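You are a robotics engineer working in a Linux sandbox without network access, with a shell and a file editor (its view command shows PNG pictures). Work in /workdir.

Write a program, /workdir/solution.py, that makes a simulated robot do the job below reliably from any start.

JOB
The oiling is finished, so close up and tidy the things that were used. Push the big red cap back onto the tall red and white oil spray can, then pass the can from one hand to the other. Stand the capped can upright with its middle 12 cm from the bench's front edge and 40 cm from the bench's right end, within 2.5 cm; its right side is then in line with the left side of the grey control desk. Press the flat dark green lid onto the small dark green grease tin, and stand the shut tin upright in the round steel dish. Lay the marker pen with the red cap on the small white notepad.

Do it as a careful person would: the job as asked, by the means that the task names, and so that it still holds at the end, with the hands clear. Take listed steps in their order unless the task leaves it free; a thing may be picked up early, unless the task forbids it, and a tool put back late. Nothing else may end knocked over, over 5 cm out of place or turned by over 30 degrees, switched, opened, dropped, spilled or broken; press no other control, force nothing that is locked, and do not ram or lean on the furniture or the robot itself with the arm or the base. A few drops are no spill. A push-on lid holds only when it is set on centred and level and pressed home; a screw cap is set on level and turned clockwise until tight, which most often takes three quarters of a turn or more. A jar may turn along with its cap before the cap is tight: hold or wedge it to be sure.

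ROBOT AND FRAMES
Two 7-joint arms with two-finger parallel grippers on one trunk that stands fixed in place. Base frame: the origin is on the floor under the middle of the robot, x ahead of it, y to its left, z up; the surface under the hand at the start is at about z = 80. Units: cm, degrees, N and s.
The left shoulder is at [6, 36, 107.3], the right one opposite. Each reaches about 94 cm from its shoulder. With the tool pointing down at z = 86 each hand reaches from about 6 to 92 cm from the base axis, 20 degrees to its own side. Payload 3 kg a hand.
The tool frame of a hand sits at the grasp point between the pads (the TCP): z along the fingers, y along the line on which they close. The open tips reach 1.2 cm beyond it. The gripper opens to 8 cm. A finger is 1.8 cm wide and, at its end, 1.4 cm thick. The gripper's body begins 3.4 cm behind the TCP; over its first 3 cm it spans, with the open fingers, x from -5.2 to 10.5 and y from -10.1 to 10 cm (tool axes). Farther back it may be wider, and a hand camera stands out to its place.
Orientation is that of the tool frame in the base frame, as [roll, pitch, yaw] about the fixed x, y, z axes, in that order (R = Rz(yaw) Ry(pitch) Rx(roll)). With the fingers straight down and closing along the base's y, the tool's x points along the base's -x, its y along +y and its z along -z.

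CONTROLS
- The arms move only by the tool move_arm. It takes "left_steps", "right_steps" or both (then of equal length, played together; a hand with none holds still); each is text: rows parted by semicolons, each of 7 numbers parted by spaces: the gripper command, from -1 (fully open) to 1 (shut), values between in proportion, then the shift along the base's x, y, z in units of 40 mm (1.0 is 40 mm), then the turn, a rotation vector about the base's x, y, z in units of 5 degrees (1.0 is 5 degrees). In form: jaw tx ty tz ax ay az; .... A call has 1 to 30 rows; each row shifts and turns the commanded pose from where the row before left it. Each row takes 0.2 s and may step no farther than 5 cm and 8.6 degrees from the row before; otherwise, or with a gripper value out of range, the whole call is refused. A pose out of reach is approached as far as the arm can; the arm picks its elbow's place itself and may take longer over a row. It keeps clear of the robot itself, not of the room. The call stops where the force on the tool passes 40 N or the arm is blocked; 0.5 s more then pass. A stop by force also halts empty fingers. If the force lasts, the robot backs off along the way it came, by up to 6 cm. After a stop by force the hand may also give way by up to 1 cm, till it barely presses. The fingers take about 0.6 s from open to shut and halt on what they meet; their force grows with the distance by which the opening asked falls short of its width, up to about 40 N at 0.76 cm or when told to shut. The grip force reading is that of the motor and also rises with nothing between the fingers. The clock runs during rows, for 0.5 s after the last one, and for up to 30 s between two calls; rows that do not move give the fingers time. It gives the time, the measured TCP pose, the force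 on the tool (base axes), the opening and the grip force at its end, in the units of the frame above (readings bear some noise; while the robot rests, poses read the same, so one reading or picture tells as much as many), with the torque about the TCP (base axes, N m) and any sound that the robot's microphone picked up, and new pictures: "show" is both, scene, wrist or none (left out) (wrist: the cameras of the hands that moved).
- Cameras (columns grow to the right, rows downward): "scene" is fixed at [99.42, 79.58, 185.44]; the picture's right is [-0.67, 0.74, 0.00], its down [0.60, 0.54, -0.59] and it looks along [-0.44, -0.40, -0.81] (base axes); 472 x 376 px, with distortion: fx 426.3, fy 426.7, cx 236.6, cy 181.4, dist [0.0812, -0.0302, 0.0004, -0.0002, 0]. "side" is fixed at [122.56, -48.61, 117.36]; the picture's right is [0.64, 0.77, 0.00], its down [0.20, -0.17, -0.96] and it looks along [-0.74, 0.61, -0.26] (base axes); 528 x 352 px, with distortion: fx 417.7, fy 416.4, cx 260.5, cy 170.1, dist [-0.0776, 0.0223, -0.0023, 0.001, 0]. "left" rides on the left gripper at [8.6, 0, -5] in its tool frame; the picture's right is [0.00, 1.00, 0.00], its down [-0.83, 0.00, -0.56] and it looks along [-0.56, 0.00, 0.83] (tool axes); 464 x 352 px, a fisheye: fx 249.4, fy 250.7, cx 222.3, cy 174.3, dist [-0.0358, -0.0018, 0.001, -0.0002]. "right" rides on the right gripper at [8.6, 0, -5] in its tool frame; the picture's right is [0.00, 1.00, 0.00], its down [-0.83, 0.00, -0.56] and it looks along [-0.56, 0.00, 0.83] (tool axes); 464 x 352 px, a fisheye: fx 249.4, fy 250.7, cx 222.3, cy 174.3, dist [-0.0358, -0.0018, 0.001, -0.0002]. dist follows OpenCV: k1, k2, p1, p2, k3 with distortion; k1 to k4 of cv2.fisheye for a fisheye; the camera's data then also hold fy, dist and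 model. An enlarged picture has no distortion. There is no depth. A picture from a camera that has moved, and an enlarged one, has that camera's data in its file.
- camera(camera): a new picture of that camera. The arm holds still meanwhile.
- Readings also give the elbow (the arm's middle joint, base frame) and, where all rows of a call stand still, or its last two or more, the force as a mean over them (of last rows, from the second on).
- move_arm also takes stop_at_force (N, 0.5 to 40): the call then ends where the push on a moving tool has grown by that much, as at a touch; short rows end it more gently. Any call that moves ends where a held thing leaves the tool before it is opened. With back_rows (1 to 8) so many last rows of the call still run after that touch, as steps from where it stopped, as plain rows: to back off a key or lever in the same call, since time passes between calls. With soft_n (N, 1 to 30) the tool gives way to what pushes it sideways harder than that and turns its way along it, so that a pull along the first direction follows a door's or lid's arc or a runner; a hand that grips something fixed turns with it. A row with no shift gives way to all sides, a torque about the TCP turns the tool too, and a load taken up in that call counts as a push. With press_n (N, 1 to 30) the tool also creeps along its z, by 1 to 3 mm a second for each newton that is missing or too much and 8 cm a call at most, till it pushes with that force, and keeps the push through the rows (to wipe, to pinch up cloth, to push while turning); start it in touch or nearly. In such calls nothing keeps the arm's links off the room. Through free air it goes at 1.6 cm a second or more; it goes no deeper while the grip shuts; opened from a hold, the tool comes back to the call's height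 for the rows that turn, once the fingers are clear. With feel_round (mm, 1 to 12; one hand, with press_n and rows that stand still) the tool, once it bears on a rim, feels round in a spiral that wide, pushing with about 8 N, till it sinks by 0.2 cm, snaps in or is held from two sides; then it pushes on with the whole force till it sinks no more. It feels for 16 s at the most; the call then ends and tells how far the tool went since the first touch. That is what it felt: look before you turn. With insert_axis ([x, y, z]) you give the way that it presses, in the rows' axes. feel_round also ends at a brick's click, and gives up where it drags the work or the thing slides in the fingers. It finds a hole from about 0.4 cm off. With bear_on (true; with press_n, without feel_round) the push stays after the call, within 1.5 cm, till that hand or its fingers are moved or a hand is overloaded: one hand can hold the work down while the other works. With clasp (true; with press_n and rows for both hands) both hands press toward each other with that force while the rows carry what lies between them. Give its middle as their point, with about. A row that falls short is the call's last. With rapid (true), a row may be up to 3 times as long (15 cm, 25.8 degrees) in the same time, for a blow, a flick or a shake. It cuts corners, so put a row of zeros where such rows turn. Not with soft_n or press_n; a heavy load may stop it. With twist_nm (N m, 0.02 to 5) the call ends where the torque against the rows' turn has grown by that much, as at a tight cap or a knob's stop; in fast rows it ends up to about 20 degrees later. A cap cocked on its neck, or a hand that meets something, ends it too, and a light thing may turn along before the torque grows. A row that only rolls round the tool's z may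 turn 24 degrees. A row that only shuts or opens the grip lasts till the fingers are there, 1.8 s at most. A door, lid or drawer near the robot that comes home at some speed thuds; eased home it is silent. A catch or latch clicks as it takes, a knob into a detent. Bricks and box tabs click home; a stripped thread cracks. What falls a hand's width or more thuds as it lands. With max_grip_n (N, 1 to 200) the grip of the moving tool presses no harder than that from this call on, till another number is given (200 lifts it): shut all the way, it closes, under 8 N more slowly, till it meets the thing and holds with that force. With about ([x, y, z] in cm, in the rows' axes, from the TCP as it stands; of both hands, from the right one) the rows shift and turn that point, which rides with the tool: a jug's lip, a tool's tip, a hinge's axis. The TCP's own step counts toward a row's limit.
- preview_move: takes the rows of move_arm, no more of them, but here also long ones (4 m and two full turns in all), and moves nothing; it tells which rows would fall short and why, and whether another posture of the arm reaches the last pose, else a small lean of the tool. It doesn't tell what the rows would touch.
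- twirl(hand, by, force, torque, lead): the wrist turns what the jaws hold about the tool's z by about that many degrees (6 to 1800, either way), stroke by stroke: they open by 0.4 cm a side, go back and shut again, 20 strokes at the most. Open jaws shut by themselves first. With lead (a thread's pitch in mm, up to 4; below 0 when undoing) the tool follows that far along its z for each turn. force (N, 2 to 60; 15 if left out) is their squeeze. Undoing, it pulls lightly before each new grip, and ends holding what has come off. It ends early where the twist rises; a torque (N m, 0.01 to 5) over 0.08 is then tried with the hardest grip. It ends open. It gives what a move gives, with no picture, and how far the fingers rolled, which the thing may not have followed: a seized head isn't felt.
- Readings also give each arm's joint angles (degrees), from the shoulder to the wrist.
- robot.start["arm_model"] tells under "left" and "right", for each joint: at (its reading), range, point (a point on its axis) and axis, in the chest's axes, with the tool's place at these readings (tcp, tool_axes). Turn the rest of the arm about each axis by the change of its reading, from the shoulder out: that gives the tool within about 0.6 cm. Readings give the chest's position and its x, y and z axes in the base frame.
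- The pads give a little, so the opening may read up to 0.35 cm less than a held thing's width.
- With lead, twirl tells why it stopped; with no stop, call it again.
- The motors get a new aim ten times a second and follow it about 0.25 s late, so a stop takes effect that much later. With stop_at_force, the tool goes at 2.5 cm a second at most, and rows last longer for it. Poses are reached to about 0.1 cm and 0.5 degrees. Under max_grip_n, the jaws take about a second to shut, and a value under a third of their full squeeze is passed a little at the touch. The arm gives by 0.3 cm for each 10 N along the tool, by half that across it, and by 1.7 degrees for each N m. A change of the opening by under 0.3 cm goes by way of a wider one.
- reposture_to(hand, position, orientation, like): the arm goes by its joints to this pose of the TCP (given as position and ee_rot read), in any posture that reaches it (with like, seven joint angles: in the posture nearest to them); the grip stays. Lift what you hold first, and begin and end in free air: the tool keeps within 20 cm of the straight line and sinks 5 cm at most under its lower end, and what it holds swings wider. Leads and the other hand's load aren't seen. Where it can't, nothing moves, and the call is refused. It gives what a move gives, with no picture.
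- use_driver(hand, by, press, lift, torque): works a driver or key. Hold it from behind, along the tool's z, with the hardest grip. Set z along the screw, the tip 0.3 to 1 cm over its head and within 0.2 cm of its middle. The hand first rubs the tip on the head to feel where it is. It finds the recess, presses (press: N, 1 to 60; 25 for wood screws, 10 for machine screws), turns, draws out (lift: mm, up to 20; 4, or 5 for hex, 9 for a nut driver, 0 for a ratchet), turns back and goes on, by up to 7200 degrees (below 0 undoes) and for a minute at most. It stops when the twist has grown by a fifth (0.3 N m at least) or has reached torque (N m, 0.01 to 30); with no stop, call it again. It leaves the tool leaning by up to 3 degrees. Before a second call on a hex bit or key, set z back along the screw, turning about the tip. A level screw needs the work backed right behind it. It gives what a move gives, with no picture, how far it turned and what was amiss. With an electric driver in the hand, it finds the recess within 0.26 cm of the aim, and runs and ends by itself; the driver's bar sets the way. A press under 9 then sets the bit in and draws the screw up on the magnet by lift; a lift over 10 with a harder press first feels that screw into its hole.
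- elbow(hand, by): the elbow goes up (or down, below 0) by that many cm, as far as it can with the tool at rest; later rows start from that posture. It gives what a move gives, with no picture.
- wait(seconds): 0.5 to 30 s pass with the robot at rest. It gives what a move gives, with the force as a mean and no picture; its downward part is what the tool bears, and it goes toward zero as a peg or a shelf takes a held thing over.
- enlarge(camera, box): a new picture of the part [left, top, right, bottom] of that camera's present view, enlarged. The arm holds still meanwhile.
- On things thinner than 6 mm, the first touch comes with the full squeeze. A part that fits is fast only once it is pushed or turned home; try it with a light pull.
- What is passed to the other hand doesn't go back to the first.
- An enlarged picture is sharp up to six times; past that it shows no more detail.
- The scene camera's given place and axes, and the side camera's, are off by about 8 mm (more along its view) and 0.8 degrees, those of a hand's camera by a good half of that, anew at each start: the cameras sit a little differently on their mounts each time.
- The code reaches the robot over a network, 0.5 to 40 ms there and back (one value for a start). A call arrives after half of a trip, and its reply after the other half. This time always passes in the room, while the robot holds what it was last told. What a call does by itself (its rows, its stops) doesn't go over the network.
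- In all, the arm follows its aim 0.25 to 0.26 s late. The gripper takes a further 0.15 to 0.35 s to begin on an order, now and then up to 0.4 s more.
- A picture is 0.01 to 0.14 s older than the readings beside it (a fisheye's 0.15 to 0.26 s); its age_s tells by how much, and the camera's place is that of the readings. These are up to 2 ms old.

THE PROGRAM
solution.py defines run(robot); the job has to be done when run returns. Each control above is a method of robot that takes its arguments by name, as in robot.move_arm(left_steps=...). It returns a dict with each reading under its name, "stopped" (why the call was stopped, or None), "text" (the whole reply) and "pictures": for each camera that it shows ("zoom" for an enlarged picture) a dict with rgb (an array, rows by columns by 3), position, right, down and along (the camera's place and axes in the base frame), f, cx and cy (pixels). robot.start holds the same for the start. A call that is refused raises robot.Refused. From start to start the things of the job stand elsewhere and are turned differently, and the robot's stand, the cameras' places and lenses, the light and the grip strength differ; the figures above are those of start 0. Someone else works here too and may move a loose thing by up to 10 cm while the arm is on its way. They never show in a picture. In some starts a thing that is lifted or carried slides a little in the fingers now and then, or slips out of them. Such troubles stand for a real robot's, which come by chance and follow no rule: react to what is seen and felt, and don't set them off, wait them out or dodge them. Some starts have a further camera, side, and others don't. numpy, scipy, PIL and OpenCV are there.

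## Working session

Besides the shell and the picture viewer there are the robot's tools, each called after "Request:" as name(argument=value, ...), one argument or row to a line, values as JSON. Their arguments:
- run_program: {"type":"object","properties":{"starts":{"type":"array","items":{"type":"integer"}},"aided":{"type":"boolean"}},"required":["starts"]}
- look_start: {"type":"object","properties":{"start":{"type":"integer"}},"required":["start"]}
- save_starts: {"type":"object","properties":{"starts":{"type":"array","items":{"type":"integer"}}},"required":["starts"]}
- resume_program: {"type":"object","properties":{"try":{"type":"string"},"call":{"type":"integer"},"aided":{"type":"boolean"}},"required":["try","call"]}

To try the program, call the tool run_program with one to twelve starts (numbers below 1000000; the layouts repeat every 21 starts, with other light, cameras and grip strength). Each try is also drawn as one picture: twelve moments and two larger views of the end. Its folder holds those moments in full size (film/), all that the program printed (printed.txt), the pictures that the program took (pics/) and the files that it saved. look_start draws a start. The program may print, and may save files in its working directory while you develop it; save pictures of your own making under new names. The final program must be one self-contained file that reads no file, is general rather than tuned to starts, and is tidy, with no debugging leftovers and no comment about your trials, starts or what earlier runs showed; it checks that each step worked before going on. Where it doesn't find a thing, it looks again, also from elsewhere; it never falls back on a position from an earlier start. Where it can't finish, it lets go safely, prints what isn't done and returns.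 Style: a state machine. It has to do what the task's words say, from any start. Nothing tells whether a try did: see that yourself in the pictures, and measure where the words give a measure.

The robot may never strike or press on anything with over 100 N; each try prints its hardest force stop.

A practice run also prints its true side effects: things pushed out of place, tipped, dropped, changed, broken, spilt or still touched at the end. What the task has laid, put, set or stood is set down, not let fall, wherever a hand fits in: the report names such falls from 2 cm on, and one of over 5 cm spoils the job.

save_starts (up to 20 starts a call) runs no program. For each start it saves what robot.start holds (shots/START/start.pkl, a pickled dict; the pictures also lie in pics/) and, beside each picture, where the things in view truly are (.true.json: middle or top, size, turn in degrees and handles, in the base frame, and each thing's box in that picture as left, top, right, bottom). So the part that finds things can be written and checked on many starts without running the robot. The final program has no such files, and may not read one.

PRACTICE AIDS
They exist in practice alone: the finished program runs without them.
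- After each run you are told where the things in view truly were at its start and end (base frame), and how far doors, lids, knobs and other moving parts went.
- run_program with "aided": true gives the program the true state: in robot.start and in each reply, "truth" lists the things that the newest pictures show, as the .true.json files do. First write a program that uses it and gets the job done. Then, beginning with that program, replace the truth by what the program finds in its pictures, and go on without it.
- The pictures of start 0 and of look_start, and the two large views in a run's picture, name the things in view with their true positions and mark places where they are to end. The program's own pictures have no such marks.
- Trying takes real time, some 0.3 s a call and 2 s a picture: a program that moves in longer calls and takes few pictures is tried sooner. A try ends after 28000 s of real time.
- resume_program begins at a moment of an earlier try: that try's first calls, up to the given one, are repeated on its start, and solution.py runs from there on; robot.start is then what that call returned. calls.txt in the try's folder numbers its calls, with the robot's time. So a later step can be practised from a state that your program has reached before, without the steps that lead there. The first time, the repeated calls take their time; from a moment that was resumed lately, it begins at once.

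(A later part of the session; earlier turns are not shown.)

View /workdir/dev/a.png

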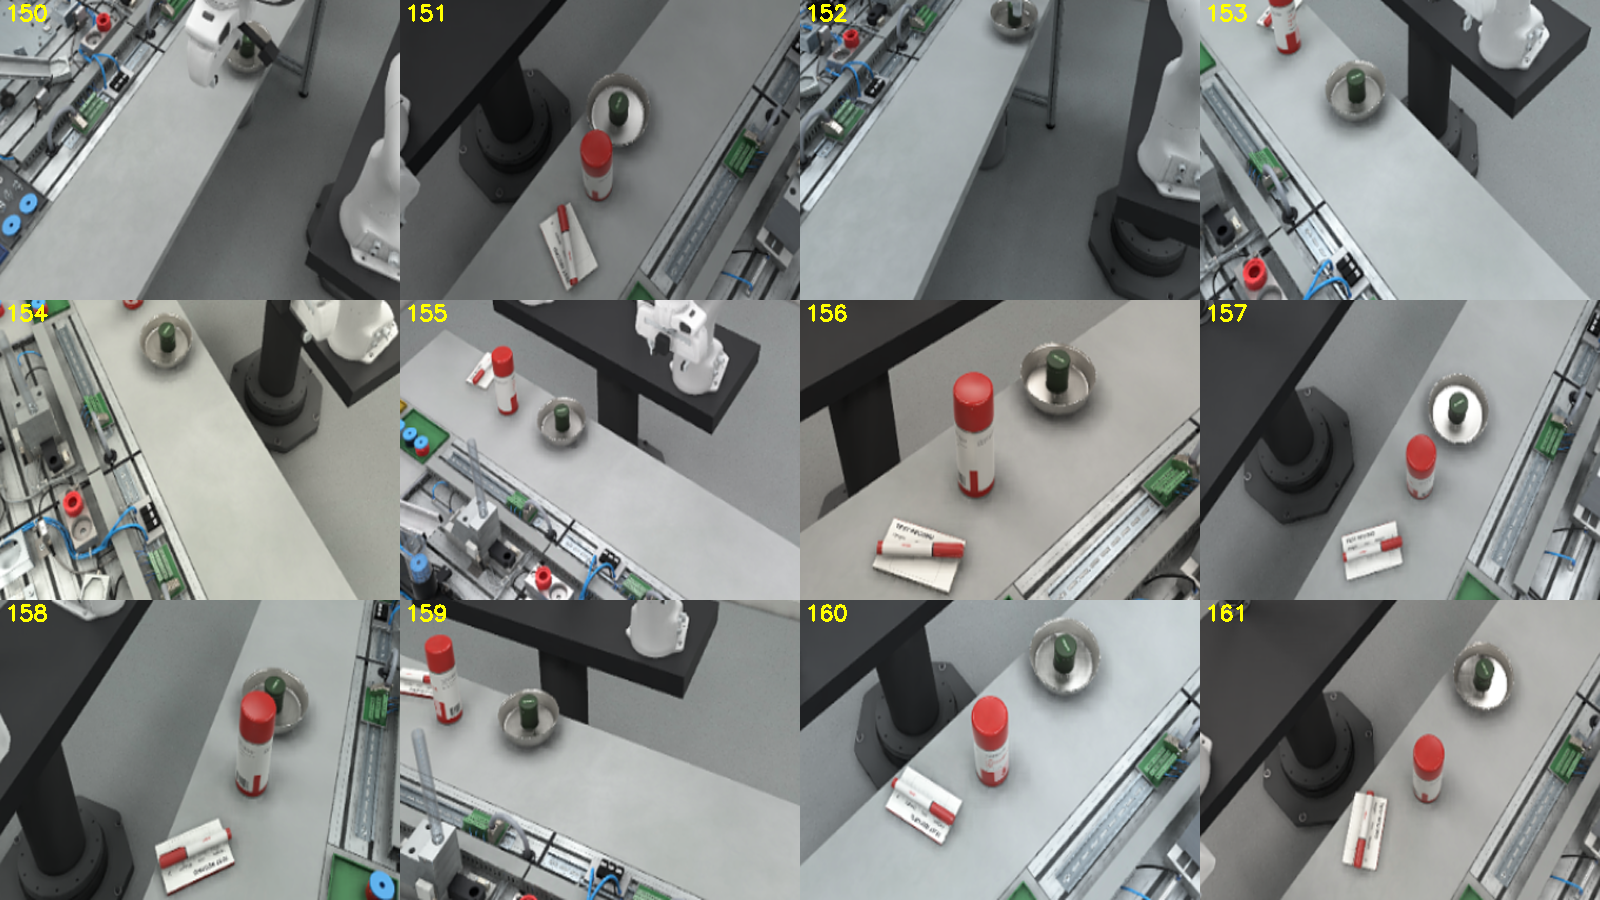

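```bash
cd /workdir && cat dev/ends.py; ls -d */ | head -20; ls -d tries/059* 2>/dev/null; find . -maxdepth 3 -path "*059*" | head -40
```

```text
import sys,glob,cv2,numpy as np
out=[]
for r in sorted(glob.glob('/workdir/runs/%s_start*'%sys.argv[1])):
    im=cv2.imread(sorted(glob.glob(r+'/film/*.png'))[-1]); h,w=im.shape[:2]
    c=im[int(.33*h):int(.83*h),int(.22*w):int(.75*w)]
    c=cv2.resize(c,(400,300),interpolation=cv2.INTER_CUBIC); cv2.putText(c,r.split('start')[-1],(5,20),0,.7,(0,255,255),2); out.append(c)
while len(out)%4: out.append(out[0]*0)
cv2.imwrite('/workdir/dev/a.png',np.vstack([np.hstack(out[i:i+4]) for i in range(0,len(out),4)]))
dev/
pics/
runs/
shots/
src/
start0/
./runs/059_start155
./runs/059_start155/film
./runs/059_start155/calls.txt
./runs/059_start155/solution.py
./runs/059_start155/printed.txt
./runs/059_start155/pics
./runs/059_start155/film.png
./runs/059_start161
./runs/059_start161/film
./runs/059_start161/calls.txt
./runs/059_start161/solution.py
./runs/059_start161/printed.txt
./runs/059_start161/pics
./runs/059_start161/film.png
./runs/059_start152
./runs/059_start152/film
./runs/059_start152/calls.txt
./runs/059_start152/solution.py
./runs/059_start152/printed.txt
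./runs/059_start152/pics
./runs/059_start152/film.png
./runs/059_start156
./runs/059_start156/film
./runs/059_start156/calls.txt
./runs/059_start156/solution.py
./runs/059_start156/printed.txt
./runs/059_start156/pics
./runs/059_start156/film.png
./runs/059_start151
./runs/059_start151/film
./runs/059_start151/calls.txt
./runs/059_start151/solution.py
./runs/059_start151/printed.txt
./runs/059_start151/pics
./runs/059_start151/film.png
./runs/059_start154
./runs/059_start154/film
./runs/059_start154/calls.txt
./runs/059_start154/solution.py
./runs/059_start154/printed.txt
```

```bash
cd /workdir && python3 - <<'E'
import cv2,numpy as np
ims=[cv2.imread('runs/059_start%d/film.png'%s) for s in (150,152,154)]
print([i.shape for i in ims])
out=[]
for s,i in zip((150,152,154),ims):
    h,w=i.shape[:2]
    c=i[int(h*0.55):]
    c=cv2.resize(c,(1400,int(c.shape[0]*1400/w)),interpolation=cv2.INTER_AREA)
    cv2.putText(c,str(s),(5,40),0,1,(0,255,255),2); out.append(c)
cv2.imwrite('dev/b.png',np.vstack(out))
E
for s in 150 152 154; do echo == $s; tail -5 runs/059_start$s/printed.txt; done
```

```text
[(1000, 1280, 3), (1000, 1280, 3), (1000, 1280, 3)]
== 150
The job is done.
== 152
The job is done.
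== 154
The job is done.
```

View /workdir/dev/b.png

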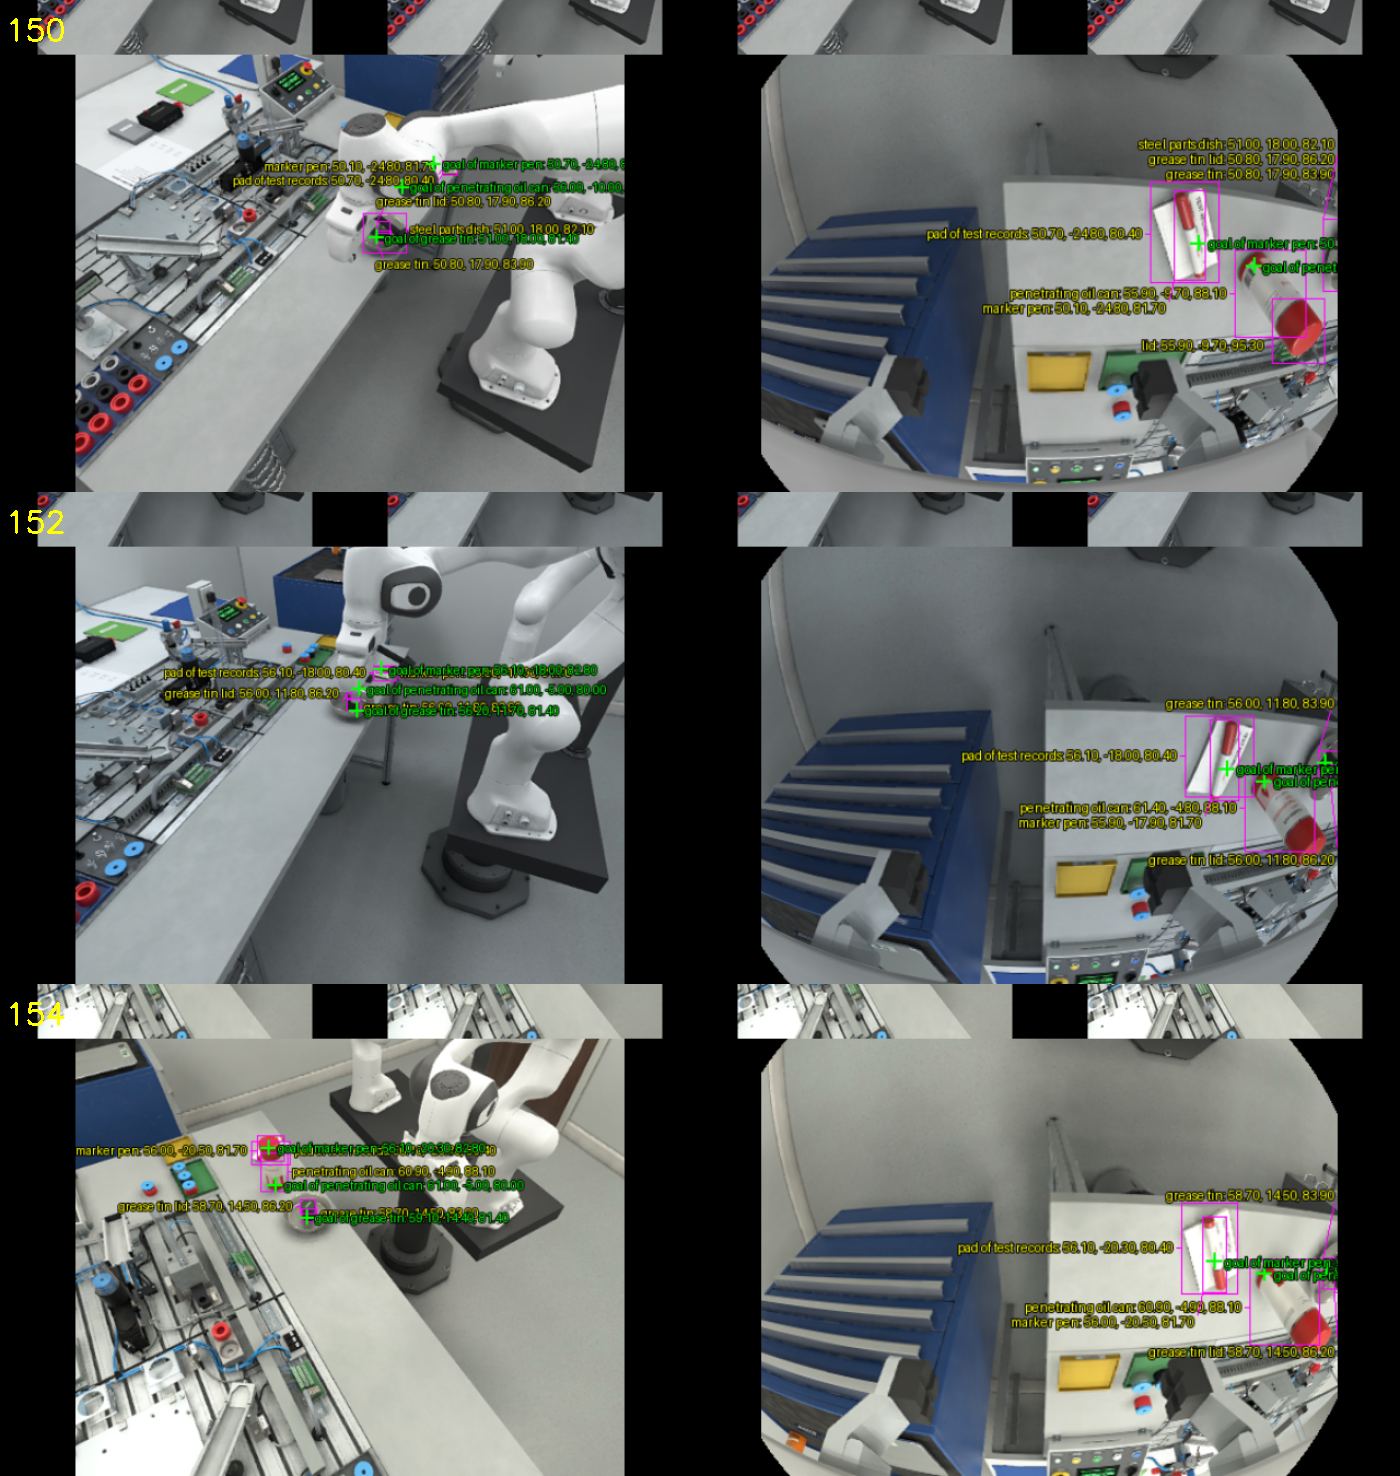

